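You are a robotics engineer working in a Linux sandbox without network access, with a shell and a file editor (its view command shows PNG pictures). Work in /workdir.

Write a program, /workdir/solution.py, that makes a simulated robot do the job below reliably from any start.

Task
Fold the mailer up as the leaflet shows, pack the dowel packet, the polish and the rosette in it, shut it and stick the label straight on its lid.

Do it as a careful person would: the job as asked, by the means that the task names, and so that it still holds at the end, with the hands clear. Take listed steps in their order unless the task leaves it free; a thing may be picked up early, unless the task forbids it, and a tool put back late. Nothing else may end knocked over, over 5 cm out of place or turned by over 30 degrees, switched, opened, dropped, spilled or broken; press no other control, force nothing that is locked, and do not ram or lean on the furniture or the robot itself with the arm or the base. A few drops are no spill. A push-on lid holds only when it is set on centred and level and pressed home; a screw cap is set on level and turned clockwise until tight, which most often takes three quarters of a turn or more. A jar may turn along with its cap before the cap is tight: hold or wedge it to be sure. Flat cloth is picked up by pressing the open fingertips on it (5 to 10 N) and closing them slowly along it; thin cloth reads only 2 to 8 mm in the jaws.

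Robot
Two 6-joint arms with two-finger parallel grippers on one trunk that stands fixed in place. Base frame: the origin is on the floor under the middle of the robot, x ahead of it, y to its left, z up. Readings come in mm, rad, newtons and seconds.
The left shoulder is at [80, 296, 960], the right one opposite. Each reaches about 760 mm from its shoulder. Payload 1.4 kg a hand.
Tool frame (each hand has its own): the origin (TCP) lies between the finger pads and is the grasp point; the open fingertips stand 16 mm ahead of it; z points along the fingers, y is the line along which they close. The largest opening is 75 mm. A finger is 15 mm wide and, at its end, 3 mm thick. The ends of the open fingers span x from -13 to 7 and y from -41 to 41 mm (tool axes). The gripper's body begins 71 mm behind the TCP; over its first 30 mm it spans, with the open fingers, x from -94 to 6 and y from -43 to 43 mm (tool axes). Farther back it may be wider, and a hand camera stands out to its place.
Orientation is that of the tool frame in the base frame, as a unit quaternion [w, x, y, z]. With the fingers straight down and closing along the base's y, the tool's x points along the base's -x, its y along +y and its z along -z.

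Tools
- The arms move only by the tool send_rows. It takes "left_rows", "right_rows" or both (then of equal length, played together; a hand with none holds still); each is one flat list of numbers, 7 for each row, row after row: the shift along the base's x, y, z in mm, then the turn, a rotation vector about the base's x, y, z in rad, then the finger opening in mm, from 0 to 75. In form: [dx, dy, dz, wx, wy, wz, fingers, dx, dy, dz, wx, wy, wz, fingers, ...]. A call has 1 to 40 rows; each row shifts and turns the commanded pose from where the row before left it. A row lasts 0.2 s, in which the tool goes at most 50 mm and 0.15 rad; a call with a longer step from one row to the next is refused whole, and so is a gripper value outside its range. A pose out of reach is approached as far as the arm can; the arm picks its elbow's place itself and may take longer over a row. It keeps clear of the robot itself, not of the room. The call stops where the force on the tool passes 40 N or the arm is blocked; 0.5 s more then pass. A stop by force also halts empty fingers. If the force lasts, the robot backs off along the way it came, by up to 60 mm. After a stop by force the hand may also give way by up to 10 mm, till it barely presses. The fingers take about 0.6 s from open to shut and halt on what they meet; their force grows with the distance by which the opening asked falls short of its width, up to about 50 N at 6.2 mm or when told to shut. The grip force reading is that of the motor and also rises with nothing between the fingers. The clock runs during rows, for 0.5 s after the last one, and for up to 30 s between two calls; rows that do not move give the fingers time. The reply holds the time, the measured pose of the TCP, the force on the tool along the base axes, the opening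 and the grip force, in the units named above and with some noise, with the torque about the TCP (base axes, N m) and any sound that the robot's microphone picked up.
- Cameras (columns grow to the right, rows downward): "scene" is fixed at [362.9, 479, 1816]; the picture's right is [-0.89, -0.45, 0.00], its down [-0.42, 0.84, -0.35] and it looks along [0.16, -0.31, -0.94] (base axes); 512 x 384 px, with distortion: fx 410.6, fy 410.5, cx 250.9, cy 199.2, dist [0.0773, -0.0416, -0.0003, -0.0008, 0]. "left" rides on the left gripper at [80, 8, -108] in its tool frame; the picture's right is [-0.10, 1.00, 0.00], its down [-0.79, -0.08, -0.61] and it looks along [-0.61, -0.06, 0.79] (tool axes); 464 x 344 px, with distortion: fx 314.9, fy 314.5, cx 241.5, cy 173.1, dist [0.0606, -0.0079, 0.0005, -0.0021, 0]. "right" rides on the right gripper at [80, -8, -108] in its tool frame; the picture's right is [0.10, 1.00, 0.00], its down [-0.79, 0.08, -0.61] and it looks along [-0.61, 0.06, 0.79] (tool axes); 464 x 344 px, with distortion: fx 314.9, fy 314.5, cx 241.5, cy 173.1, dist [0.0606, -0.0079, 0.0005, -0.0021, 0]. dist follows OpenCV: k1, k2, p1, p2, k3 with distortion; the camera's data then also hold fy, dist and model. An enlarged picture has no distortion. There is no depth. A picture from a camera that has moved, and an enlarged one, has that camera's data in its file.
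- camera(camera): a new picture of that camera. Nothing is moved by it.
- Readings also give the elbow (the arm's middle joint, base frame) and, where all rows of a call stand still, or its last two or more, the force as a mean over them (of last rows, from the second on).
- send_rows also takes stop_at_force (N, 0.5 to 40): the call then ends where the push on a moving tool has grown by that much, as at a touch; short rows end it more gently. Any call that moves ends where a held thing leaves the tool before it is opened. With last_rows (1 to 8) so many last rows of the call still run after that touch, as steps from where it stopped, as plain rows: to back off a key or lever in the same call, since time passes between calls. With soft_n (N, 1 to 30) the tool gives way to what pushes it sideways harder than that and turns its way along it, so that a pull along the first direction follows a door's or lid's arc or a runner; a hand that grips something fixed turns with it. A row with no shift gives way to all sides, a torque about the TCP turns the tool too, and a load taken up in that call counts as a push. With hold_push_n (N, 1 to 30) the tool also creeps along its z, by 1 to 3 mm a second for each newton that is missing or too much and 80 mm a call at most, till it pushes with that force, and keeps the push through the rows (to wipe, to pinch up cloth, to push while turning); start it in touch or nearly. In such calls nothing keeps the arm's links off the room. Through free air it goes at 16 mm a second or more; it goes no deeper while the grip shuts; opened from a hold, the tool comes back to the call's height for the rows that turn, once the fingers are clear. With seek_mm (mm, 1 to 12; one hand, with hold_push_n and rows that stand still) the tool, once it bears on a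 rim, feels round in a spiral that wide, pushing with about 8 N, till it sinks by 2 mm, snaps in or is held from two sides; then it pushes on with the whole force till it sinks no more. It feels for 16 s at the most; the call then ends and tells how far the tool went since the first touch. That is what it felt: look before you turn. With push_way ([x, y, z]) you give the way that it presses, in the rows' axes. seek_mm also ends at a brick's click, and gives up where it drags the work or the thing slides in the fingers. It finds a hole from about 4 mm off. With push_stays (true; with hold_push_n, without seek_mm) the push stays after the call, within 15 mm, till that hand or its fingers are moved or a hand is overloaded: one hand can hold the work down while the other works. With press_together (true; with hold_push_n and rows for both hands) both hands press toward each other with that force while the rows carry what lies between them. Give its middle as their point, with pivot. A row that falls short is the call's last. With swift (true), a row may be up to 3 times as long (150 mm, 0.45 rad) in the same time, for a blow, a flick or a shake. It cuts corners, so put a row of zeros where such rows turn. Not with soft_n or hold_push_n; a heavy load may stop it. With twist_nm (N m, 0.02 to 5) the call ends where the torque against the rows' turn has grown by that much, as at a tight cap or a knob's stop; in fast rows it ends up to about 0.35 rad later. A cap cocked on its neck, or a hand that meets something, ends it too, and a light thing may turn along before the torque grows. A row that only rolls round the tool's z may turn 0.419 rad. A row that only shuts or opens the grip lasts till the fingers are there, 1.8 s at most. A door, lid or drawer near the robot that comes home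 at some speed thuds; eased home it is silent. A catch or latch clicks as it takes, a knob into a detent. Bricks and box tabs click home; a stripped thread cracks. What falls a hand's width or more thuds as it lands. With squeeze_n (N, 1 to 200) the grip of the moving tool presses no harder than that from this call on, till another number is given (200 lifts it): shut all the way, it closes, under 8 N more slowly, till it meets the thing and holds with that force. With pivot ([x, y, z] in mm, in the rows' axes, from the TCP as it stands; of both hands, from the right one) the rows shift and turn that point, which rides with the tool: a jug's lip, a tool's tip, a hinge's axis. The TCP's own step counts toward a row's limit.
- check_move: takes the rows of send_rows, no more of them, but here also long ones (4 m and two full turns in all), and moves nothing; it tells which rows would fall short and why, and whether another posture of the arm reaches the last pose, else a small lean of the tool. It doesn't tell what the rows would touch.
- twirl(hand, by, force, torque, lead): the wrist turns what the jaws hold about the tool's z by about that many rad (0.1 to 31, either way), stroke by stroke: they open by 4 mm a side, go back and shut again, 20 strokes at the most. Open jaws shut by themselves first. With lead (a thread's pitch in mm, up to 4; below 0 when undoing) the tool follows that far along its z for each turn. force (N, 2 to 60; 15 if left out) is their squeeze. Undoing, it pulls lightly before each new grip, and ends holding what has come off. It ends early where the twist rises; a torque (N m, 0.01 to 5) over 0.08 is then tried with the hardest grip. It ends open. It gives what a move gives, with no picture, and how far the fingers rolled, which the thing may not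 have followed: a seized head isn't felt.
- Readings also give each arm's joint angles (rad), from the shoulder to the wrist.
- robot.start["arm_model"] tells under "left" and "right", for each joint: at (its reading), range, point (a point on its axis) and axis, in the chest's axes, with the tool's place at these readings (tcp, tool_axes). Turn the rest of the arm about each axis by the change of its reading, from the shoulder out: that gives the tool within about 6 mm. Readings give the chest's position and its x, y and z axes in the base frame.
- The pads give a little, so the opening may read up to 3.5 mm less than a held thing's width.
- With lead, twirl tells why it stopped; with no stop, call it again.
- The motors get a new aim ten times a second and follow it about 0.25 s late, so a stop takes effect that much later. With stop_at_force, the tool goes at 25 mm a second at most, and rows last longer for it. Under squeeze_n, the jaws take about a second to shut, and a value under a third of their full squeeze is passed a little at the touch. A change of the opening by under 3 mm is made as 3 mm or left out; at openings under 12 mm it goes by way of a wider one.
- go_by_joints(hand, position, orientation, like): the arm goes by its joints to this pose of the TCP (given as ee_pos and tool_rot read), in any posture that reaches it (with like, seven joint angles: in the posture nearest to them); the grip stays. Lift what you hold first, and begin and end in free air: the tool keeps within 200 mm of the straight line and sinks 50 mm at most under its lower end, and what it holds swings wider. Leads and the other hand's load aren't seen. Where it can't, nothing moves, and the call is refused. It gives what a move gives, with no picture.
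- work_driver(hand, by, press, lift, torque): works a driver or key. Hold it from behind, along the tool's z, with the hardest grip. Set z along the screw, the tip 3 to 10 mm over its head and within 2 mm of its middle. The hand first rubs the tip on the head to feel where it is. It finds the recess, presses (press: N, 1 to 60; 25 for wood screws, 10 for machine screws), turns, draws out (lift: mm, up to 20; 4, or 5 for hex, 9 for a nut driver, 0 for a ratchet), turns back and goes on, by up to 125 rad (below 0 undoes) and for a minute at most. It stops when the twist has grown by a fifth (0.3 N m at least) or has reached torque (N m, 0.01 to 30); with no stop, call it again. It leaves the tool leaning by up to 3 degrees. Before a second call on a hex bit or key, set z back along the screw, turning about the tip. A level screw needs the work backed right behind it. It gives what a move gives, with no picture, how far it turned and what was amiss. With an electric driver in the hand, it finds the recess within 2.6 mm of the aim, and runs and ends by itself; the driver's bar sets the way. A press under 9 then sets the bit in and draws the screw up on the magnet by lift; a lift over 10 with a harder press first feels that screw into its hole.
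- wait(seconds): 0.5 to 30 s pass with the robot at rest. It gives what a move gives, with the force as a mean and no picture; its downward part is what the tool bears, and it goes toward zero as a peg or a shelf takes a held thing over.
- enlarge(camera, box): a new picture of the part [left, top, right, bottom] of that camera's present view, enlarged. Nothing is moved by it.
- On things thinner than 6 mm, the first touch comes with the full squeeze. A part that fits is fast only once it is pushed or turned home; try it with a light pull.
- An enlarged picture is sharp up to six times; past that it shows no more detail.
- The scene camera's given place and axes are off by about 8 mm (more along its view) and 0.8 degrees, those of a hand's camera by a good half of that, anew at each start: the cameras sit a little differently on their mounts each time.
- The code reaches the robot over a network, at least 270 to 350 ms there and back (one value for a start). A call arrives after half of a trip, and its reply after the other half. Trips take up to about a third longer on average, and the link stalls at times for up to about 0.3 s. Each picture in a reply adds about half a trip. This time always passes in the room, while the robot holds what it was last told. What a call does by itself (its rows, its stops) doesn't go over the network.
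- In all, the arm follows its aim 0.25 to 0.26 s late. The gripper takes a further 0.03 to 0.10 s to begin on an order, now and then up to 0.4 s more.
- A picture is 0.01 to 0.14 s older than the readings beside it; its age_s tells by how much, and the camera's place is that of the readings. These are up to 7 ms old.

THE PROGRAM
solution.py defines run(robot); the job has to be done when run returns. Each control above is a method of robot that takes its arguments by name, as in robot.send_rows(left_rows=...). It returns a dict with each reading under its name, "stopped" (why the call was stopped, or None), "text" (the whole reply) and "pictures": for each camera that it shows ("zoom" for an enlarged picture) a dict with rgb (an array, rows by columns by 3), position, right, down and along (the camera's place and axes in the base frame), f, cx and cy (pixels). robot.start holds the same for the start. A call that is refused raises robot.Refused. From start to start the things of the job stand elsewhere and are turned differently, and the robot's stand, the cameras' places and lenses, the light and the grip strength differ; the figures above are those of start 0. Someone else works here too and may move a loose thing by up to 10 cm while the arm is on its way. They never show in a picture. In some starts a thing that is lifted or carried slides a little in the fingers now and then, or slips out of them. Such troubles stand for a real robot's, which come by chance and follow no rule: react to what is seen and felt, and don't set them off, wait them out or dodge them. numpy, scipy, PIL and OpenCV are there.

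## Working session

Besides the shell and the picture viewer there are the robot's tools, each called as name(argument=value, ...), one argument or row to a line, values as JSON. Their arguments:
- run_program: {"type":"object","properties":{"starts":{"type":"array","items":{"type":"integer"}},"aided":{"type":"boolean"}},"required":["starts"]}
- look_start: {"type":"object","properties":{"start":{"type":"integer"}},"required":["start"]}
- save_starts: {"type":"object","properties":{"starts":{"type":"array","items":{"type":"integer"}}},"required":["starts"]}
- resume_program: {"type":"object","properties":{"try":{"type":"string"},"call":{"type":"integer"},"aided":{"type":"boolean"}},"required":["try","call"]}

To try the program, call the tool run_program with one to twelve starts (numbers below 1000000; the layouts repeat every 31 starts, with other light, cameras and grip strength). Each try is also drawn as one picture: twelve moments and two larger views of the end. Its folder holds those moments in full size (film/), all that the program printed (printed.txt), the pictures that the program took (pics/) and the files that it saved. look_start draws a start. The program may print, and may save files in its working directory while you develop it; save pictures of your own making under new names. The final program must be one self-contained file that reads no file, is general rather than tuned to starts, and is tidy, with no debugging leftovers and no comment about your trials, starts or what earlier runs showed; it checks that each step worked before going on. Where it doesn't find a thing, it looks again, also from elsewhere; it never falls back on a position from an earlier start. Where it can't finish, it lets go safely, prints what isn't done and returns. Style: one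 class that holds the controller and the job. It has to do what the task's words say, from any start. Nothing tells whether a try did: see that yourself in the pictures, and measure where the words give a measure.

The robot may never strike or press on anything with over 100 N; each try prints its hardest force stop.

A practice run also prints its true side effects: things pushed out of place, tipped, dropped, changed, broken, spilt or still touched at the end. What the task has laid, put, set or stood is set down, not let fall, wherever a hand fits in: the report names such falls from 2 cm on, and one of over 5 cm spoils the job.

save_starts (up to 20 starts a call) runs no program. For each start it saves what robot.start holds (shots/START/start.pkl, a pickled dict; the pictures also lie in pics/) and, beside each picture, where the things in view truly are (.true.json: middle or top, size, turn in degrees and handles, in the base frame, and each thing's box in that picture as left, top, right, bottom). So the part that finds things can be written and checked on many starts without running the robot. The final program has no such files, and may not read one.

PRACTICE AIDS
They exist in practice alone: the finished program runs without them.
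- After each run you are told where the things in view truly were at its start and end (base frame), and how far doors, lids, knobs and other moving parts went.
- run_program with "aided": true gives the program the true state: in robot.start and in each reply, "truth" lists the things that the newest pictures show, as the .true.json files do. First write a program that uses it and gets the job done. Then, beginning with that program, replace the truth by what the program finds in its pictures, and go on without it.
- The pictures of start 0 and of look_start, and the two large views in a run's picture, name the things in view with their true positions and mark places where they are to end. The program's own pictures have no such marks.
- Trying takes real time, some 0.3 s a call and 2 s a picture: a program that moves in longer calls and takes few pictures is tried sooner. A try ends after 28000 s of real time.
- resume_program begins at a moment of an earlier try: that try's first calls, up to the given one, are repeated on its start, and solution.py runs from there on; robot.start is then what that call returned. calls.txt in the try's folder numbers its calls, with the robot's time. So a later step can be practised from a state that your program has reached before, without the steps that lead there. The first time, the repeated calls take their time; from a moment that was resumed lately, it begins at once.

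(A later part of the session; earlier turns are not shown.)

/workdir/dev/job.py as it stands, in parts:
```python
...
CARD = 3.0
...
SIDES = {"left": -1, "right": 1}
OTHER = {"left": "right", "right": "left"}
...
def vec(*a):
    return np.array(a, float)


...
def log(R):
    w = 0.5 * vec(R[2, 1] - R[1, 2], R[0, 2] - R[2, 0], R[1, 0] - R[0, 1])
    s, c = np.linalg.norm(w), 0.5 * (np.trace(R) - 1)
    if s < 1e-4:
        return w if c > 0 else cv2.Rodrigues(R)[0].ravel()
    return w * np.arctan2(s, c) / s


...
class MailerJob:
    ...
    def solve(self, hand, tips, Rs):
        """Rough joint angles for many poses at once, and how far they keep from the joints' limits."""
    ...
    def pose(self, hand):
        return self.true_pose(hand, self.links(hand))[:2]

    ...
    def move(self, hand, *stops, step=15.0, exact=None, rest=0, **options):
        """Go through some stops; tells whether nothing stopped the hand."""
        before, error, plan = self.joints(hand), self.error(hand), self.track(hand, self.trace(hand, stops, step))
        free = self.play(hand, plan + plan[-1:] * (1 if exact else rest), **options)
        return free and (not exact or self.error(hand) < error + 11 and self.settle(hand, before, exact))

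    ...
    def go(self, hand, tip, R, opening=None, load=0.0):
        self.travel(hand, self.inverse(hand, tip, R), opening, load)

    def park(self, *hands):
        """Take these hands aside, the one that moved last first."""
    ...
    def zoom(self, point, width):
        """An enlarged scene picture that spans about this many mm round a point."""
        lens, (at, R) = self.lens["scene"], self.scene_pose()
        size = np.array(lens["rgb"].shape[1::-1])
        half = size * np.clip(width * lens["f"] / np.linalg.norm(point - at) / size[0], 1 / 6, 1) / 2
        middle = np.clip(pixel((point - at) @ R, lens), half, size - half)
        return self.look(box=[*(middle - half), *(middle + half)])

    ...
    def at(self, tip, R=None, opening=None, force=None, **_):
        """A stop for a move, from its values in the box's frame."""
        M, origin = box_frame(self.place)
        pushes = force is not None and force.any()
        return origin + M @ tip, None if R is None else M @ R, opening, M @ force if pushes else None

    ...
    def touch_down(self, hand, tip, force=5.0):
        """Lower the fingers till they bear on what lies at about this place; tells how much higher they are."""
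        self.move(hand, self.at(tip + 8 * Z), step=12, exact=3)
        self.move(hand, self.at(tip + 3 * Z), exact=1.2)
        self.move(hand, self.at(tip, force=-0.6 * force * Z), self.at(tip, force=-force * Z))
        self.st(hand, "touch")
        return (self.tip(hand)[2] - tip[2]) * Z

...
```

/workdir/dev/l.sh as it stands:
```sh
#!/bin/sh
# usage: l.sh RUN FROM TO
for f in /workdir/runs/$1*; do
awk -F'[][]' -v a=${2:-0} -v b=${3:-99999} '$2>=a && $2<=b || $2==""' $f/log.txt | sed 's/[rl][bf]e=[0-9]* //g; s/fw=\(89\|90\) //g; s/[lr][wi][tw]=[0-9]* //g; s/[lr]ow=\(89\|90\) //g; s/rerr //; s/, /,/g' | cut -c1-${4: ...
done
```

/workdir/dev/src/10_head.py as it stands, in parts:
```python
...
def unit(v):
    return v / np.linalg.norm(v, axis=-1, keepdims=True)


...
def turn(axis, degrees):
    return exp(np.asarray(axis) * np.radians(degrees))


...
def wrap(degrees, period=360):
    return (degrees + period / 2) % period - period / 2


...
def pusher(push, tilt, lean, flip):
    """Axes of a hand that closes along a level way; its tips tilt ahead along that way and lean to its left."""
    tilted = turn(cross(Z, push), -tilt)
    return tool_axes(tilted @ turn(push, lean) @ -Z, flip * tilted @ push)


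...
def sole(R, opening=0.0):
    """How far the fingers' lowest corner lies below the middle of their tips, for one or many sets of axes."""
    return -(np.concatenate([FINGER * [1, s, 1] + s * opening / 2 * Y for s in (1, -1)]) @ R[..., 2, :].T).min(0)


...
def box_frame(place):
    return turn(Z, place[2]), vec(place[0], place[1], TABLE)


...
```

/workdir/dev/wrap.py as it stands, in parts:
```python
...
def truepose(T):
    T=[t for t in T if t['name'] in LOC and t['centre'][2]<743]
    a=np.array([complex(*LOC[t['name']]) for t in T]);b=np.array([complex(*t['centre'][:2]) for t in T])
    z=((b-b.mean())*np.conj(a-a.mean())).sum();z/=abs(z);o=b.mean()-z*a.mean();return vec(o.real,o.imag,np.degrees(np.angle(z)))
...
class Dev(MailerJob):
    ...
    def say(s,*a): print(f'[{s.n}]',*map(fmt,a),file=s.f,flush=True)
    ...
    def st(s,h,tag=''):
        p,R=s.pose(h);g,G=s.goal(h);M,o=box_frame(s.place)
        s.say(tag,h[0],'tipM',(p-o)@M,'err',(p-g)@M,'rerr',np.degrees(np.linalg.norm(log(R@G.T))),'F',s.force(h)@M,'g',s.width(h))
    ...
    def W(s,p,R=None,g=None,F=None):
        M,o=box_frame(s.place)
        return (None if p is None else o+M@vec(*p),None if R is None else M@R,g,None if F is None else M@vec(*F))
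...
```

```bash
cd /workdir/dev; rm -f dead/*; ./l.sh 091_start3 50 60 200 | head; cat > /workdir/solution.py <<'EOF'
import os
for k in('OMP_NUM_THREADS','OPENBLAS_NUM_THREADS'): os.environ[k]='1'
import sys
sys.path.insert(0,'/workdir/dev')
from wrap import *
def run(robot):
    b=Dev(robot,('091_start3',56));b.tries.clear();b.now=robot.start;b.keep=False
    def truth():
        b.zoom(b.W((0,30,0))[0],640);return truepose([b.truth[n] for n in b.fresh])
    t0=truth();off=b.place-t0
    V=[(60,9,0,2.5,-X),(60,9,0,2.5,X),(60,9,0,2.5,Y),(60,9,0,6,-Y),(60,0,0,4,X),(60,0,0,4,-X),(60,0,15,4,Y),(60,0,15,4,-Y),(60,0,-15,4,X),(60,0,-15,4,-X),
       (60,20,0,3,-X),(60,20,0,3,X),(0,20,0,3,-X),(0,20,0,3,X),(60,0,30,4,X),(60,0,30,4,-X)]
    last=None
    for g,tilt,lean,F,d in V:
      try:
        M,o=box_frame(b.place);best=None
        for hand in SIDES:
            for hd in range(0,360,90):
                for flip in(1,-1):
                    R=turn(Z,hd)@pusher(X,tilt,lean,flip)
                    q,s=b.solve(hand,o+M@vec(0,10,5),M@R)
                    s=s+(0.3 if last==(hand,hd,flip) and s>0.15 else 0)
                    if best is None or s>best[0]: best=(s,hand,hd,flip,R)
        s,hand,hd,flip,R=best;last=(hand,hd,flip)
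        dd=turn(Z,hd)@d
        tip=vec(0,10,CARD+sole(R,g))-10*dd
        if tilt: tip=tip+flip*g/2*R[:,1]*[1,1,0]
        b.park(OTHER[hand])
        b.go(hand,*b.at(tip+25*Z,R,g)[:3])
        lv=b.touch_down(hand,tip,F)
        p0=b.tip(hand)
        b.move(hand,*(b.at(tip+lv+u*dd,force=-F*Z+0.4*F*dd) for u in(0,30)),step=4,rest=1)
        p1=b.tip(hand);b.st(hand,'dragged')
        b.move(hand,b.at(p1+25*Z))
        t1=truth()
        b.say('TEST',g,tilt,lean,F,d,hand,hd,flip,'finger',p1-p0,'blank',((t1-t0)*[1,1,0])@M,'turn',wrap(t1[2]-t0[2]))
        t0=t1;b.place=t1+off
      except Failure as e: b.say('FAIL',e)
EOF
```

```text
[50] survey right 10 68.0 True
[53] unmoved? 348.7 350 [0.1,-0.1,-0.0]
[56] match 1 99.7 627.8 []
[56] seen [516.6,261.8,-115.3]  | true  (([514.0,266.0,743.0],-115.0),([510.0,268.0,741.0],-115.0)) 0.1
[56] MARK STEP find the blank t 144.8
[56] fold lift the front wall None
[57] best 295.8 6 120
[57] target [456.6,261.8,12.2] ('left',19,array([456.60213597,261.76954712, 12.16489468]))
[59] refine left [-0.3,1.2,-0.3] 83.8 116
  File "/workdir/dev/wrap.py",line 82,in go_on
```

resume_program(
  try="091_start3",
  call=56,
  aided=true,
)

```text
start 3: the program ran to its end; ended at 446 s after 143 calls; force stops 0; side effects: none; picture: runs/096_start3/film.png
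truly, at the start (base frame, mm): mailer middle [510.0, 268.0, 741.0], turned -115.0 degrees; dowel packet middle [416.0, -77.0, 750.0], turned 24.0 degrees; mailer inside top [514.0, 266.0, 743.0], turned -115.0 degrees; polish middle [312.0, -64.0, 749.0], turned 60.0 degrees; rosette middle [365.0, -210.0, 749.0], turned 78.0 degrees; label middle [520.0, 20.0, 815.0], turned -115.0 degrees; mailer right front ear middle [393.0, 199.0, 741.0], turned to -0.0 degrees (shut 90.0, open 0.0); mailer right wall top middle [446.0, 132.0, 741.0], turned to -0.0 degrees (shut 90.0, open 0.0); mailer right outer wall middle [459.0, 159.0, 741.0], turned to -0.0 degrees (shut 90.0, open 0.0); mailer right inner wall middle [434.0, 106.0, 741.0], turned to 0.0 degrees (shut 90.0, open 0.0); mailer front wall middle [440.0, 301.0, 741.0], turned to 0.0 degrees (shut 90.0, open 0.0); mailer right back ear middle [531.0, 134.0, 741.0], turned to 0.0 degrees (shut 90.0, open 0.0); mailer back wall middle [581.0, 235.0, 741.0], turned to -0.0 degrees (shut 90.0, open 0.0); mailer left front ear middle [489.0, 402.0, 741.0], turned to -0.0 degrees (shut 90.0, open 0.0); label feeder middle [559.0, 2.0, 777.0], turned -115.0 degrees; mailer right lid wing middle [607.0, 110.0, 741.0], turned to 0.0 degrees (shut 90.0, open 0.0)
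truly, at the end (base frame, mm): mailer middle [527.0, 254.0, 742.0], turned -115.0 degrees; dowel packet middle [416.0, -77.0, 750.0], turned 24.0 degrees; polish middle [312.0, -64.0, 749.0], turned 60.0 degrees; rosette middle [365.0, -210.0, 749.0], turned 78.0 degrees; label middle [520.0, 20.0, 815.0], turned -115.0 degrees; mailer front wall middle [457.0, 287.0, 742.0], turned to 0.0 degrees (shut 90.0, open 0.0); mailer back wall middle [598.0, 222.0, 741.0], turned to 0.0 degrees (shut 90.0, open 0.0); mailer right outer wall middle [477.0, 145.0, 742.0], turned to 0.0 degrees (shut 90.0, open 0.0); mailer left outer wall middle [577.0, 363.0, 742.0], turned to 0.0 degrees (shut 90.0, open 0.0); mailer right front ear middle [411.0, 184.0, 742.0], turned to 0.0 degrees (shut 90.0, open 0.0); mailer right back ear middle [550.0, 120.0, 742.0], turned to 0.0 degrees (shut 90.0, open 0.0); mailer left front ear middle [505.0, 388.0, 742.0], turned to 0.0 degrees (shut 90.0, open 0.0); mailer left back ear middle [644.0, 324.0, 742.0], turned to 0.0 degrees (shut 90.0, open 0.0); mailer right wall top middle [465.0, 118.0, 742.0], turned to -0.0 degrees (shut 90.0, open 0.0); mailer left wall top middle [590.0, 390.0, 742.0], turned to -0.0 degrees (shut 90.0, open 0.0); mailer lid middle [668.0, 190.0, 742.0], turned to 0.0 degrees (shut 90.0, open 0.0)
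truly, parts that move: mailer right front ear turns from 90 (shut) to 0 (open) degrees: -0 at the start, -0 to -0 on the way, 0 at the end; mailer right wall top turns from 90 (shut) to 0 (open) degrees: -0 at the start, -0 to -0 on the way, -0 at the end; mailer right outer wall turns from 90 (shut) to 0 (open) degrees: -0 at the start, -0 to -0 on the way, 0 at the end; mailer right inner wall turns from 90 (shut) to 0 (open) degrees: 0 at the start, 0 to 0 on the way, 0 at the end; mailer front wall turns from 90 (shut) to 0 (open) degrees: 0 at the start, 0 to 0 on the way, 0 at the end; mailer right back ear turns from 90 (shut) to 0 (open) degrees: 0 at the start, 0 to 0 on the way, 0 at the end; mailer back wall turns from 90 (shut) to 0 (open) degrees: -0 at the start, -0 to -0 on the way, 0 at the end; mailer left front ear turns from 90 (shut) to 0 (open) degrees: -0 at the start, -0 to -0 on the way, 0 at the end
```

```bash
cd /workdir/dev; ./l.sh 096 | grep -E "TEST|FAIL|STOP|dragged" | cut -c1-150
```

```text
[66] dragged l tipM [0.5,19.7,6.6] err [0.5,0.1,-0.5] 0.6 F [-1.4,3.0,2.2] g 59.6
[68] TEST 60 9 0 2.5 [-1.0,-0.0,-0.0] left 90 -1 finger [0.7,-27.7,-0.5] blank [1.8,-17.7,0.0] turn 0.6
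[73] dragged l tipM [0.6,49.8,6.0] err [0.6,-9.9,-0.4] 2.0 F [-0.0,-3.8,4.3] g 60.0
[75] TEST 60 9 0 2.5 [1.0,0.0,0.0] left 90 -1 finger [3.0,24.9,-0.4] blank [1.5,15.8,0.0] turn -0.3
[81] dragged l tipM [-13.7,36.8,6.6] err [6.3,-2.8,-0.7] 1.8 F [3.5,-1.3,3.1] g 60.0
[83] TEST 60 9 0 2.5 [0.0,1.0,0.0] left 90 -1 finger [-21.4,0.3,-0.7] blank [-17.4,-0.6,0.0] turn -0.7
[91] dragged l tipM [15.3,34.8,6.4] err [-4.7,-4.8,1.2] 1.2 F [-4.1,1.0,5.5] g 60.0
[93] TEST 60 9 0 6 [-0.0,-1.0,-0.0] left 90 -1 finger [23.6,0.5,1.2] blank [20.2,0.2,0.0] turn 0.4
[101] dragged l tipM [-2.5,30.0,2.8] err [-2.5,0.0,-0.4] 0.3 F [-0.3,-4.7,4.8] g 59.6
[103] TEST 60 0 0 4 [1.0,0.0,0.0] left 90 -1 finger [-0.7,32.8,-0.4] blank [-0.3,23.0,0.0] turn -0.4
[112] dragged l tipM [-3.0,-9.5,2.0] err [-3.0,0.5,0.1] 1.0 F [-0.1,3.8,2.6] g 60.0
[114] TEST 60 0 0 4 [-1.0,-0.0,-0.0] left 90 -1 finger [0.8,-27.9,0.1] blank [-0.3,-12.4,0.0] turn 0.6
[119] dragged l tipM [-13.7,8.9,4.0] err [6.3,-1.1,-0.4] 1.5 F [3.5,-1.3,4.6] g 60.0
[121] TEST 60 0 15 4 [0.0,1.0,0.0] left 90 -1 finger [-26.6,0.1,-0.4] blank [-17.4,1.0,0.0] turn -0.3
[126] dragged l tipM [17.9,11.5,4.5] err [-2.1,1.5,0.1] 0.6 F [-2.1,1.0,1.4] g 60.0
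[128] TEST 60 0 15 4 [-0.0,-1.0,-0.0] left 90 -1 finger [28.2,4.9,0.1] blank [19.5,3.5,0.0] turn 0.4
[133] dragged l tipM [-17.9,9.4,4.0] err [2.1,-0.6,-0.3] 0.6 F [3.2,-1.2,5.1] g 59.6
[135] TEST 60 0 -15 4 [1.0,0.0,0.0] left 180 1 finger [-27.6,1.7,-0.3] blank [-22.8,0.5,0.0] turn -0.9
[140] dragged l tipM [18.8,9.2,3.8] err [-1.2,-0.8,1.0] 0.3 F [-3.1,1.7,5.1] g 59.6
[142] TEST 60 0 -15 4 [-1.0,-0.0,-0.0] left 180 1 finger [28.5,3.3,1.0] blank [20.5,1.2,0.0] turn 0.9
[149] dragged l tipM [1.7,15.5,12.5] err [1.7,-2.7,-0.4] 0.5 F [-0.2,3.0,1.8] g 59.6
[151] TEST 60 20 0 3 [-1.0,-0.0,-0.0] left 90 -1 finger [-0.0,-28.6,-0.4] blank [1.0,-18.7,0.0] turn 0.3
[159] dragged l tipM [-1.3,49.5,12.2] err [-1.3,-8.7,0.2] 1.9 F [0.1,-5.5,7.2] g 60.0
[161] TEST 60 20 0 3 [1.0,0.0,0.0] left 90 -1 finger [0.6,26.1,0.2] blank [-0.2,18.8,0.0] turn -0.2
[170] dragged l tipM [1.9,-10.2,1.8] err [1.9,-0.3,-0.7] 0.6 F [-0.5,2.0,1.3] g 0.0
[172] TEST 0 20 0 3 [-1.0,-0.0,-0.0] left 90 -1 finger [5.2,-27.9,-0.7] blank [3.2,-20.3,0.0] turn 0.8
[177] dragged l tipM [-0.7,25.9,2.6] err [-0.7,-4.1,0.6] 0.6 F [0.7,-4.3,5.2] g 0.0
[179] TEST 0 20 0 3 [1.0,0.0,0.0] left 90 -1 finger [-2.0,29.6,0.6] blank [1.1,23.1,0.0] turn -0.1
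[187] dragged l tipM [16.9,8.3,5.4] err [-3.1,-1.7,-0.1] 0.5 F [-3.3,1.4,3.4] g 60.0
[189] TEST 60 0 30 4 [1.0,0.0,0.0] left 0 -1 finger [27.2,1.6,-0.1] blank [14.8,1.3,0.0] turn 0.9
[197] dragged l tipM [-16.0,9.5,5.2] err [4.0,-0.5,0.3] 0.7 F [3.6,-1.6,5.3] g 60.0
[199] TEST 60 0 30 4 [-1.0,-0.0,-0.0] left 0 -1 finger [-27.6,4.3,0.3] blank [-19.5,3.8,0.0] turn -1.1
```

```bash
cd /workdir/dev; rm -f dead/*; cat > /workdir/solution.py <<'EOF'
import os
for k in('OMP_NUM_THREADS','OPENBLAS_NUM_THREADS'): os.environ[k]='1'
import sys
sys.path.insert(0,'/workdir/dev')
from wrap import *
def run(robot):
    b=Dev(robot,('091_start3',56));b.tries.clear();b.now=robot.start;b.keep=False
    def truth():
        b.zoom(b.W((0,30,0))[0],640);return truepose([b.truth[n] for n in b.fresh])
    t0=truth();off=b.place-t0
    # spot, opening, force, world shift, turn, step
    V=[((0,0),70,3,(-90,-60),0,8),((0,0),70,6,(0,-60),0,8),((0,0),70,6,(0,90),0,4),((0,0),70,10,(0,-60),0,8),
       ((120,0),70,4,(0,0),-30,8),((120,0),70,8,(0,0),30,8),((178,0),66,4,(0,0),-20,8),((178,0),66,8,(0,0),20,8),((0,0),70,6,(0,0),30,8),((0,-72),70,6,(0,0),-30,8),((120,0),70,6,(0,80),0,8)]
    last=None
    for spot,g,F,d,dt,step in V:
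      try:
        M,o=box_frame(b.place);best=None
        spot=vec(*spot,CARD)
        for hand in SIDES:
            for hd in((90,270) if spot[0] else (0,180) if spot[1] else (0,90,180,270)):
              for lean in(0,15,-15,30,-30):
                    R=turn(Z,hd)@pusher(X,0,lean,1)
                    s=min(b.solve(hand,o+M@spot+u*vec(*d,0),turn(Z,u*dt)@M@R)[1] for u in(0,.5,1))
                    s=min(s,.3)-abs(lean)/300
                    if best is None or s>best[0]: best=(s,hand,hd,lean,R)
        s,hand,hd,lean,R=best
        tip=spot+sole(R,g)*Z
        b.park(OTHER[hand])
        b.go(hand,*b.at(tip+25*Z,R,g)[:3])
        lv=b.touch_down(hand,tip,F)
        p0,R0=b.pose(hand);P=b.at(tip+lv)[0]
        push=0.36*F*unit(vec(*d,1e-3))*[1,1,0]
        b.move(hand,*((P+u*vec(*d,0),turn(Z,u*dt)@M@R,None,push-F*Z) for u in np.linspace(0,1,5)),step=step,rest=1)
        p1,R1=b.pose(hand);b.st(hand,'dragged')
        b.move(hand,(p1,),(p1+25*Z,))
        t1=truth()
        W=lambda t:box_frame(t)[1]+box_frame(t)[0]@spot
        b.say('TEST',spot[:2],F,step,hand,lean,'finger',p1-p0,np.degrees(log(R1@R0.T)[2]),'blank',(W(t1)-W(t0))[:2],'turn',wrap(t1[2]-t0[2]))
        t0=t1;b.place=t1+off
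      except Failure as e: b.say('FAIL',e)
EOF
```

```text
(no output)
```

resume_program(
  try="091_start3",
  call=56,
  aided=true,
)

```text
start 3: the program ran to its end; ended at 355 s after 85 calls; force stops 0; side effects: none; picture: runs/097_start3/film.png
truly, at the start (base frame, mm): mailer middle [510.0, 268.0, 741.0], turned -115.0 degrees; dowel packet middle [416.0, -77.0, 750.0], turned 24.0 degrees; mailer inside top [514.0, 266.0, 743.0], turned -115.0 degrees; polish middle [312.0, -64.0, 749.0], turned 60.0 degrees; rosette middle [365.0, -210.0, 749.0], turned 78.0 degrees; label middle [520.0, 20.0, 815.0], turned -115.0 degrees; mailer right front ear middle [393.0, 199.0, 741.0], turned to -0.0 degrees (shut 90.0, open 0.0); mailer right wall top middle [446.0, 132.0, 741.0], turned to -0.0 degrees (shut 90.0, open 0.0); mailer right outer wall middle [459.0, 159.0, 741.0], turned to -0.0 degrees (shut 90.0, open 0.0); mailer right inner wall middle [434.0, 106.0, 741.0], turned to 0.0 degrees (shut 90.0, open 0.0); mailer front wall middle [440.0, 301.0, 741.0], turned to 0.0 degrees (shut 90.0, open 0.0); mailer right back ear middle [531.0, 134.0, 741.0], turned to 0.0 degrees (shut 90.0, open 0.0); mailer back wall middle [581.0, 235.0, 741.0], turned to -0.0 degrees (shut 90.0, open 0.0); mailer left front ear middle [489.0, 402.0, 741.0], turned to -0.0 degrees (shut 90.0, open 0.0); label feeder middle [559.0, 2.0, 777.0], turned -115.0 degrees; mailer right lid wing middle [607.0, 110.0, 741.0], turned to 0.0 degrees (shut 90.0, open 0.0)
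truly, at the end (base frame, mm): mailer middle [488.0, 301.0, 742.0], turned -116.0 degrees; dowel packet middle [416.0, -77.0, 750.0], turned 24.0 degrees; mailer inside top [491.0, 299.0, 743.0], turned -116.0 degrees; polish middle [312.0, -64.0, 749.0], turned 60.0 degrees; rosette middle [365.0, -210.0, 749.0], turned 78.0 degrees; label middle [520.0, 20.0, 815.0], turned -115.0 degrees; mailer right outer wall middle [434.0, 193.0, 742.0], turned to 0.0 degrees (shut 90.0, open 0.0); mailer right front ear middle [369.0, 234.0, 742.0], turned to 0.0 degrees (shut 90.0, open 0.0); mailer right back ear middle [507.0, 166.0, 742.0], turned to 0.1 degrees (shut 90.0, open 0.0); mailer front wall middle [418.0, 335.0, 742.0], turned to 0.0 degrees (shut 90.0, open 0.0); mailer back wall middle [558.0, 266.0, 741.0], turned to -0.0 degrees (shut 90.0, open 0.0); mailer right lid wing middle [582.0, 141.0, 742.0], turned to 0.1 degrees (shut 90.0, open 0.0); mailer lid middle [626.0, 232.0, 742.0], turned to 0.0 degrees (shut 90.0, open 0.0); mailer left outer wall middle [541.0, 408.0, 742.0], turned to 0.0 degrees (shut 90.0, open 0.0); mailer left front ear middle [469.0, 435.0, 742.0], turned to 0.0 degrees (shut 90.0, open 0.0); mailer left back ear middle [606.0, 367.0, 742.0], turned to 0.0 degrees (shut 90.0, open 0.0)
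truly, parts that move: mailer right front ear turns from 90 (shut) to 0 (open) degrees: -0 at the start, -0 to -0 on the way, 0 at the end; mailer right wall top turns from 90 (shut) to 0 (open) degrees: -0 at the start, -0 to 0.2 on the way, 0.2 at the end; mailer right outer wall turns from 90 (shut) to 0 (open) degrees: -0 at the start, -0 to -0 on the way, 0 at the end; mailer right inner wall turns from 90 (shut) to 0 (open) degrees: 0 at the start, 0 to 0 on the way, 0 at the end; mailer front wall turns from 90 (shut) to 0 (open) degrees: 0 at the start, 0 to 0.1 on the way, 0 at the end; mailer right back ear turns from 90 (shut) to 0 (open) degrees: 0 at the start, 0 to 0.1 on the way, 0.1 at the end; mailer back wall turns from 90 (shut) to 0 (open) degrees: -0 at the start, -0 to -0 on the way, -0 at the end; mailer left front ear turns from 90 (shut) to 0 (open) degrees: -0 at the start, -0 to -0 on the way, 0 at the end
```

```bash
cd /workdir/dev; ./l.sh 097 | grep -E "TEST|FAIL|STOP|dragged" | cut -c1-150
```

```text
[62] dragged l tipM [88.4,-54.0,1.6] err [-4.3,1.7,-1.1] 0.7 F [-2.5,1.0,3.4] g 70.0
[64] TEST [0.0,0.0] 3 8 left 0 finger [-86.8,-56.0,-1.1] 0.8 blank [-36.9,-29.8] turn 3.5
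[69] dragged l tipM [46.9,18.1,3.1] err [-8.8,-4.2,0.2] 2.3 F [-4.3,-3.2,6.4] g 69.6
[71] TEST [0.0,0.0] 6 8 left 0 finger [3.0,-47.8,0.2] 2.0 blank [-1.2,-5.5] turn 1.9
[77] dragged l tipM [-78.1,-24.0,0.8] err [6.5,6.6,-0.6] 0.7 F [4.0,1.9,10.7] g 70.0
[79] TEST [0.0,0.0] 6 4 left 0 finger [5.0,84.0,-0.6] -0.6 blank [0.1,58.6] turn -0.2
[90] dragged l tipM [55.3,16.7,2.0] err [-1.1,-3.9,0.1] 1.0 F [-4.5,-3.6,10.7] g 70.0
[92] TEST [0.0,0.0] 10 8 left 0 finger [-2.1,-54.5,0.1] 0.4 blank [-1.7,-43.6] turn 0.9
[97] dragged l tipM [108.7,4.2,3.6] err [-11.3,4.2,0.3] 2.5 F [-2.5,-1.3,4.6] g 70.0
[99] TEST [120.0,0.0] 4 8 left 0 finger [9.9,10.5,0.3] -28.9 blank [-2.6,-4.2] turn -1.0
[104] dragged l tipM [136.9,4.6,3.3] err [16.9,4.6,0.1] 3.1 F [3.5,-2.1,8.8] g 69.6
[106] TEST [120.0,0.0] 8 8 left 0 finger [-0.2,-18.3,0.1] 28.3 blank [0.7,2.1] turn 0.1
[111] dragged l tipM [173.5,0.2,2.9] err [-4.5,0.2,-0.8] 1.0 F [-0.9,2.0,3.4] g 66.0
[113] TEST [178.0,0.0] 4 8 left 0 finger [4.7,6.4,-0.8] -18.4 blank [-1.8,-3.7] turn -0.2
[118] dragged l tipM [189.0,1.9,3.0] err [11.0,1.9,-0.5] 2.0 F [2.5,-2.4,9.6] g 66.0
[120] TEST [178.0,0.0] 8 8 left 0 finger [-1.7,-11.9,-0.5] 18.5 blank [0.2,0.7] turn 0.0
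[125] dragged l tipM [12.8,5.7,2.9] err [12.8,5.7,-0.0] 3.0 F [3.3,-2.0,8.0] g 69.6
[127] TEST [0.0,0.0] 6 8 left 0 finger [3.4,-11.4,-0.0] 29.0 blank [1.6,3.1] turn 0.1
[132] dragged l tipM [-2.6,-75.6,1.0] err [-2.6,-3.6,-0.8] 1.4 F [-0.7,-0.4,6.2] g 70.0
[134] TEST [0.0,-72.0] 6 8 left 0 finger [-2.1,4.9,-0.8] -28.7 blank [0.7,-0.8] turn -0.5
[139] dragged l tipM [46.3,-25.3,1.8] err [1.1,3.0,-1.4] 0.4 F [2.9,1.9,4.9] g 70.0
[141] TEST [120.0,0.0] 6 8 left 0 finger [2.5,78.3,-1.4] -0.4 blank [5.6,61.8] turn -5.6
```

```bash
cd /workdir/dev; cat ed.py; grep -n '"hinge"\]' src/30_vision.py src/40_find.py src/45_inspect.py; grep -n "foot" src/*.py | grep -v 'c\["foot"\]' | cut -c1-170; sed -n 1,60p dry.py | cut -c1-220
```

```text
import re
def sub(f,a,b,n=1):
    p='/workdir/dev/src/'+f if not f.startswith('/') else f;s=open(p).read()
    assert s.count(a)>=1,('missing',f,a[:60])
    assert n==0 or s.count(a)==n,('count',s.count(a),a[:60])
    open(p,'w').write(s.replace(a,b))
def fn(f,name,new):
    """replace a whole method/function (with decorators) by new text"""
    p='/workdir/dev/src/'+f;s=open(p).read()
    m=re.search(r'^( *)(@staticmethod\n *)?def '+name+r'\(',s,re.M);assert m,name
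    ind=m.group(1);rest=s[m.end():]
    e=re.search(r'\n+(?='+(ind+r'(def |@|# -)' if ind else r'\S')+')',rest)
    end=m.end()+(e.start() if e else len(rest.rstrip('\n')))
    if not new.strip(): s=s[:m.start()].rstrip('\n')+s[end:]
    else: s=s[:m.start()]+new.strip('\n')+s[end:]
    open(p,'w').write(s)
def add(f,new):
    p='/workdir/dev/src/'+f;s=open(p).read() if __import__('os').path.exists(p) else ''
    open(p,'w').write(s.rstrip('\n')+('\n\n' if s else '\n')+new.strip('\n')+'\n')
src/30_vision.py:126:                    swing = cross(axes @ PANELS[name]["axis"], P - axes @ PANELS[name]["hinge"] - t)
src/45_inspect.py:45:            lever = ((RIM[RIDES[name][OWNER]] - PANELS[name]["hinge"]) @ PANELS[name]["out"]).max()
src/10_head.py:42:# Spread of an arm's errors: joint zeros, foot shift and tilt, camera shift and turn, sag, link lengths.
src/10_head.py:173:def grip_pose(foot, heading, lean):
src/10_head.py:176:    return foot + 13 * Z + 6 * R[:, 2], R
src/20_arm.py:37:        foot = vec(*points[0, :2], points[1, 2])
src/20_arm.py:39:                    tcp=tcp, R=u @ vt, foot=foot, hand=(tcp - wrist) @ u @ vt + TIP, zero=np.zeros(6),
src/20_arm.py:41:                    bones=np.linalg.norm(np.diff([foot, *points[1:4], wrist], axis=0), axis=1))
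src/20_arm.py:370:            aside = self.chain[hand]["foot"] + 270 * out, turn(Z, heading(out)) @ DOWN
src/50_plan.py:78:        return dict(holds, foot=holds["tip"][:, 0], cards=[swept, swept])
src/50_plan.py:80:    def footing(self, options, M, origin):
src/50_plan.py:82:        if "foot" not in options:
src/50_plan.py:84:        return np.sign(options["foot"][:, 2]) * (origin[..., :1] + M[..., 0, :] @ options["foot"].T - self.edge) - 5
src/50_plan.py:90:        footing = self.footing(options, M, origin)
src/50_plan.py:91:        k = np.flatnonzero((slack.min(1) > 0.07) & (footing > 3) & allowed)
src/50_plan.py:92:        balls, spare = self.balls(hand, q[k], options["opening"][k]), np.minimum(80 * slack[k].min(1), footing[k])
src/50_plan.py:237:            total, footing = 0, self.footing({key: options[key][few] for key in {"tip", "foot"} & set(options)}, Ms[going], origins[going])
src/50_plan.py:238:            for n, firm in zip(few, footing.T > 8):
src/60_fold.py:54:        return dict(work, foot=work["tip"][:, 2] + lower + Z)
"""kinematic dry run"""
from off import *
class Dry(MailerJob):
    def __init__(s,b,quiet=True):
        s.__dict__.update(b.__dict__);s.__dict__.pop('note',0);s.quiet=quiet;s.rows=0;s.legs=0;s.w={h:0. for h in SIDES};s.lines=[]
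    def note(s,*a):
        if not s.quiet: print('   ',*map(fmt,a),flush=True)
    say=note
    def mark(s,a=''):s.marked=a
    def st(s,*a):pass
    def watch(s):pass
    def closeup(s,*a):pass
    def peek(s,*a):pass
    def joints(s,h): return s.aim[h] if h in s.aim else super().joints(h)
    def links(s,h): return s.joints(h)
    def width(s,h): return 13.4 if 16<s.grip[h]<19 else max(s.grip[h],2.)
    def play(s,h,p,**k):
        s.grip[h]=p[-1][1];s.command[h]=p[-1][0];s.rows+=len(p)+5
        return True
    def learn_friction(s,*a):pass
    def look(s,*a):return dict(at=1e3*Z)
    def zoom(s,*a):pass
    def refine(s,*a):pass
    def find_slot(s,h,tip):
        s.move(h,s.at(tip));return 0*Z
    def locate(s,*a):return True
    def look_round(s):pass
    def check_unmoved(s):pass
    def search(s,h,find,near):
        return MailerJob.search(s,h,lambda p:1,near) and s.label
    def find_things(s,p):return {k:{"match":1,**v} for k,v in s.things.items()}
    def find_label(s,*a):return None
    def held_label(s,*a):return ()
    def label_on_lid(s):s.check();return LABEL_SPOT,0
    def where(s,e): return [f.name for f in traceback.extract_tb(e.__traceback__)][1:]
    def wedged(s,h,p,f):return p,f["tuck"]
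    def holding(s,*a):return s.grip['right']<1
    truth={}
    def check(s,*a):
        s.park(*SIDES);s.angles={**s.angles,**(a[0] if a else {})}
    def slide(s,*a): s.legs+=1;super().slide(*a)
    def carry_out(s,plan,action):
        s.lines.append(f"{plan['hand'][0]} {plan['score']:.0f}");super().carry_out(plan,action)
def dump(b,tag):
    if getattr(b,'tag',None) is not None:
        os.makedirs('/workdir/dev/drystates',exist_ok=True);pickle.dump({k:v for k,v in b.__dict__.items() if k not in('robot','f','room','note')},open(f'/workdir/dev/drystates/{b.tag}_{tag}.pkl','wb'))
def drystate(name,quiet=False):
    s=Dry.__new__(Dry);s.__dict__.update(pickle.load(open(f'/workdir/dev/drystates/{name}.pkl','rb')));s.map_room();s.quiet=quiet;s.tag=None;return s
def whole(b,first=1,last=99):
    t=time.time()
    try:
        for name,step in list(b.steps().items())[first:last]:
            more=True
            while more:
                legs=b.legs;n=len(b.lines);b.marked=''
                more=step()
                if len(b.lines)>n: print(f'  {short(b.marked)}:{b.lines[-1]}',end='',flush=True)
                elif b.tries['slide']: print(f' @{b.legs-legs}{b.place.round().astype(int).tolist()}',end='',flush=True)
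                if b.tries['slide']>3: raise Failure('slides')
            print(f' <{short(name)}>',end='',flush=True);dump(b,short(name))
```

```bash
cd /workdir/dev; cat src/30_vision.py | sed -n 1,175p
```

```text
    # ---------------------------------------------------------------- pictures

    def camera_pose(self, hand, q, fix=None):
        fix = self.fix[hand] if fix is None else fix
        tip, R, _ = self.true_pose(hand, q, fix)
        place, axes = self.mount[hand]
        return tip + R @ (place + fix[12:15] - TIP), R @ axes @ exp(fix[15:18])

    def scene_pose(self, fix=None):
        fix = self.scene_fix if fix is None else fix
        return self.lens["scene"]["position"] + fix[:3], camera_axes(self.lens["scene"]) @ exp(fix[3:])

    def look(self, hand=None, box=None):
        """A picture of a hand's camera or the scene's, with its calibrated pose and the parts that the robot hides."""
        name = hand or "scene"
        if box is None:
            pic = self.call("camera", camera=name)["pictures"][name]
        else:
            pic = self.call("enlarge", camera=name, box=[int(v) for v in box])["pictures"]["zoom"]
        pic["hand"], pic["q"] = hand, hand and self.links(hand)
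        pic["at"], pic["R"] = self.camera_pose(hand, pic["q"]) if hand else self.scene_pose()
        pic["hidden"], pic["doubt"] = self.robot_mask(pic), (2.5, 0.008) if hand else (0.1, 1e-4)
        rgb = cv2.GaussianBlur(pic["rgb"].astype(np.float32), (0, 0), 0.7)
        pic["warmth"], pic["light"] = 1.25 * rgb[..., 0] - rgb[..., 2], 100 * np.log(rgb.mean(2) + 20)
        return pic

    def zoom(self, point, width):
        """An enlarged scene picture that spans about this many mm round a point."""
        lens, (at, R) = self.lens["scene"], self.scene_pose()
        size = np.array(lens["rgb"].shape[1::-1])
        half = size * np.clip(width * lens["f"] / np.linalg.norm(point - at) / size[0], 1 / 6, 1) / 2
        middle = np.clip(pixel((point - at) @ R, lens), half, size - half)
        return self.look(box=[*(middle - half), *(middle + half)])

    def robot_mask(self, pic):
        mask, own = np.zeros(pic["rgb"].shape[:2], np.uint8), pic["hand"]
        if own:
            fix, (place, axes) = self.fix[own], self.mount[own]
            profile = [(-8, 3, 17), (-28, 7, -11), (-53, 19, -41), (-92, 27, -58), (-92, 27, -65)]
            for s, pair in product((1, -1), zip(profile, profile[1:])):
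                corners = [(x, s * (self.width(own) / 2 + y), z) for back, thick, z in pair
                           for x in (6, back) for y in (0, thick)]
                uv = pixel((corners - place - fix[12:15]) @ axes @ exp(fix[15:18]), pic)
                cv2.fillConvexPoly(mask, cv2.convexHull(uv.astype(np.int32)), 1)
            mask[int(pic["cy"] + 0.37 * pic["f"]):] = 1
            mask = cv2.dilate(mask, disc(7 if own in self.apex else 15))
        for hand in SIDES.keys() - {own}:
            d = (self.balls(hand, self.links(hand), self.width(hand)) - pic["at"]) @ pic["R"]
            for point, radius in zip(d, RADII + 6):
                if point[2] > 0.5 * np.linalg.norm(point):
                    size = pic["f"] * radius * np.linalg.norm(point) / point[2] ** 2
                    cv2.circle(mask, tuple(int(v) for v in pixel(point, pic)), int(size), 1, -1)
        return mask

    def outline(self, pic, eye, R, frames):
        """The card's edges in view: panels, points, pixels, ways along and out in the picture, and their kinds."""
        axes, shifts = (np.array(part)[OWNER] for part in zip(*frames.values()))
        P, N = np.einsum("nij,nj->ni", axes, RIM) + shifts, np.einsum("nij,nj->ni", axes, OUTWARD)
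        sight = unit(eye - P)
        face = axes[..., 2] * np.sign(dot(sight, axes[..., 2]))[:, None]
        depth, cut_face = (P - eye) @ R[:, 2], CUT * np.maximum(dot(sight, N), 0)
        fluted = (np.abs(OUTWARD[:, 1]) > 0.75) & (CARD * cut_face * pic["f"] > 1.5 * depth)
        P = P + CARD / 2 * face * np.where(fluted, 0, np.where(cut_face > 0, -1, 1))[:, None]
        uv = pixel((P - eye) @ R, pic)
        k = np.flatnonzero((depth > 30) & (sample(pic["hidden"], uv, 1) == 0) & (CUT | (dot(sight, face) > 0.12)))
        first, far = cast(eye, P[k] - 0.5 * N[k] - eye, frames)
        k = k[(first == OWNER[k]) | ((far - 1) * depth[k] > -2)]
        d, uv, face, N = (P[k] - eye) @ R, uv[k], face[k], N[k]
        along = pixel(d + cross(N, face) @ R, pic) - uv
        out = unit(along[:, ::-1] * [1, -1] + 1e-9)
        beyond = np.where((dot(sight[k], face) > 0.2)[:, None], N, -face)
        out *= np.sign(dot(pixel(d + beyond @ R, pic) - uv, out))[:, None]
        behind, far = cast(eye, rays(uv + out * 1.3 * pic["f"] / d[:, 2:], {**pic, "R": R}), frames)
        gap = far - np.linalg.norm(d, axis=1)
        slant = np.abs(dot(face, np.array([axes[:, 2] for axes, _ in frames.values()])[behind]))
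        kind = np.where(fluted[k], FLUTES, np.where(behind < 0, BARE, SHADE))
        seen = (kind != SHADE) | (behind != OWNER[k]) & ((gap > 10) | CUT[k] & (gap > -4) & (slant < 0.9))
        return dict(panel=OWNER[k][seen], point=P[k][seen], uv=uv[seen], along=along[seen], out=out[seen], kind=kind[seen])

    @staticmethod
    def evidence(pic, edges, reach):
        """How clearly the picture shows each edge at offsets across its expected place; 1 is just enough."""
        offsets = np.arange(-reach - 1, reach + 1.01, 0.5)
        across = edges["uv"][:, None] + offsets[:, None] * edges["out"][:, None]
        bare, shade, flutes = (edges["kind"] == kind for kind in (BARE, SHADE, FLUTES))
        found = np.zeros((len(across), len(offsets) - 4))
        warmth, light = sample(pic["warmth"], across[bare], np.nan), sample(pic["light"], across[shade], np.nan)
        found[bare], found[shade] = (warmth[:, :-4] - warmth[:, 4:]) / 10, np.abs(light[:, :-4] - light[:, 4:]) / 6
        along = np.arange(-4.5, 4.6, 1.5)[:, None, None, None] * edges["along"][flutes, None]
        light = sample(pic["light"], across[flutes] + along, np.nan)
        ripple = np.nan_to_num(np.sqrt(np.mean(np.diff(light, 2, axis=0) ** 2, 0)))
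        found[flutes] = uniform_filter1d(ripple, 5, axis=1)[:, 2:-2] / 6
        return offsets[2:-2], np.nan_to_num(found) * (sample(pic["hidden"], across[:, 2:-2], 1) == 0)

    def fit_edges(self, pics, reaches, shift=(0, 0), hinges=None, start=None):
        """Fit the mailer's place, some folds and the cameras' poses to pictures, each within its spread."""
        hinges, start = hinges or {}, start or dict(place=self.place, angles=self.angles)
        n = 3 + len(hinges)
        spread = np.r_[shift[0], shift[0], shift[1], list(hinges.values()),
                       np.repeat([pic["doubt"] for pic in pics], 3)] + 1e-6
        x = np.zeros(len(spread))
        x[n:n + len(start.get("mounts", ()))] = start.get("mounts", ())

        def state():
            M, origin = box_frame(start["place"] + x[:3])
            folds = {name: start["angles"][name] + a for name, a in zip(hinges, x[3:])}
            return start["place"] + x[:3], {**start["angles"], **folds}, [
                ((pic["at"] + pic["R"] @ own[:3] - origin) @ M, M.T @ pic["R"] @ exp(own[3:]))
                for pic, own in zip(pics, x[n:].reshape(-1, 6))]

        for reach in reaches:
            (place, angles, cameras), rows = state(), []
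            frames = panel_frames(angles)
            for i, (pic, (eye, R)) in enumerate(zip(pics, cameras)):
                edges = self.outline(pic, eye, R, frames)
                offsets, clear = self.evidence(pic, edges, reach)
                j = np.argmax(np.minimum(clear, 3 + clear / 4) * np.exp(-0.5 * (offsets / reach) ** 2), 1)
                j = j.clip(1, len(offsets) - 2)
                a, b, c = (clear[np.arange(len(j)), j + step] for step in (-1, 0, 1))
                offset = offsets[j] + 0.5 * np.clip(0.5 * (a - c) / np.minimum(a - 2 * b + c, -1e-3), -1, 1)
                P, d = edges["point"], (edges["point"] - eye) @ R
                moves = [*(box_frame(place)[0][:2] @ R), np.radians(cross(Z, P)) @ R]
                for name in hinges:
                    axes, t = frames[name]
                    swing = cross(axes @ PANELS[name]["axis"], P - axes @ PANELS[name]["hinge"] - t)
                    moves.append(np.radians(swing) @ R * RIDES[name][edges["panel"], None])
                moves += [-axis for axis in (X, Y, Z)] + [-cross(axis, d) for axis in (X, Y, Z)]
                J = np.zeros((len(P), len(x)))
                J[:, np.r_[:n, n + 6 * i:n + 6 * i + 6]] = np.stack(
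                    [dot(pixel(d + 1e-5 * move, pic) - edges["uv"], edges["out"]) / 1e-5 for move in moves], 1)
                weight = (b > 1) * np.where(edges["kind"] == SHADE, 0.08, 0.25)
                rows.append((J, offset, weight, np.maximum(1.2, 0.8 * pic["f"] / d[:, 2]), edges["panel"], b))
            J, offset, weight, leeway, panel, clear = (np.concatenate(part) for part in zip(*rows))
            change = np.zeros(len(x))
            for _ in range(6):
                w = weight / (1 + ((offset - J @ change) / max(0.5, reach / 5)) ** 2) / max(0.5, reach / 3) ** 2
                H = J.T @ (J * w[:, None])
                change = np.linalg.solve(H + np.diag(spread ** -2), J.T @ (w * offset) - x * spread ** -2)
            x += change
        place, angles, cameras = state()
        return dict(place=place, angles=angles, cameras=cameras, mounts=x[n:], H=H, panel=panel,
                    spread=dict(zip(hinges, np.sqrt(np.diag(np.linalg.inv(H + np.diag(spread ** -2))))[3:])),
                    hit=np.clip(clear - 0.5, 0, 1) * (np.abs(offset - J @ change) < leeway))

    # ---------------------------------------------------------------- calibration

    def sight(self, pic):
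        """Add a picture of the flat blank to the calibration's data."""
        fit = self.fit_edges([{**pic, "doubt": (20, 0.08)}], (30, 20, 12, 8, 5, 3, 2, 2))
        if fit["hit"].sum() < max(50, (0.7 if pic["hand"] else 0.4) * len(fit["hit"])):
            return False
        slack, (eye, R) = np.repeat((0.5, 0.002) if pic["hand"] else (0.1, 1e-4), 3), fit["cameras"][0]
        spread = np.linalg.inv(fit["H"][3:, 3:] + np.diag(np.repeat((1e-3, 10.0), 3))) + np.diag(slack ** 2)
        self.sightings.append(dict(hand=pic["hand"], q=pic["q"], eye=eye, R=R,
                                   weight=np.linalg.cholesky(np.linalg.inv(spread)).T))
        return True

    def find_apexes(self, hand, pics):
        """The two fingertips' pixels, from pictures in which card lies behind them."""
        image = np.max([pic["warmth"] for pic in pics], 0)
        place, axes = self.mount[hand]
        found = []
        for s in (1, -1):
            point = vec(4, s * (self.width(hand) / 2 + 1.3), 16)
            u, v = pixel((point - place) @ axes, self.lens[hand]).astype(int)
            patch = cv2.resize(image[v - 30:v + 40, u - 30:u + 30], None, fx=4, fy=4, interpolation=cv2.INTER_CUBIC)
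            dark = (patch < np.percentile(patch, [3, 60]).mean()).astype(np.uint8)
            _, labels, stats, _ = cv2.connectedComponentsWithStats(dark)
            ys, xs = np.nonzero(labels == 1 + np.argmax(stats[1:, cv2.CC_STAT_AREA]))
            top = ys < ys.min() + 10
            if ys.min() == 0 or np.ptp(xs[top]) > 50:
                return
            found.append((point, vec(u - 30 + (xs[top].mean() + 0.5) / 4 - 0.5, v - 30 + ys.min() / 4 - 0.5)))
        self.apex[hand] = found
```

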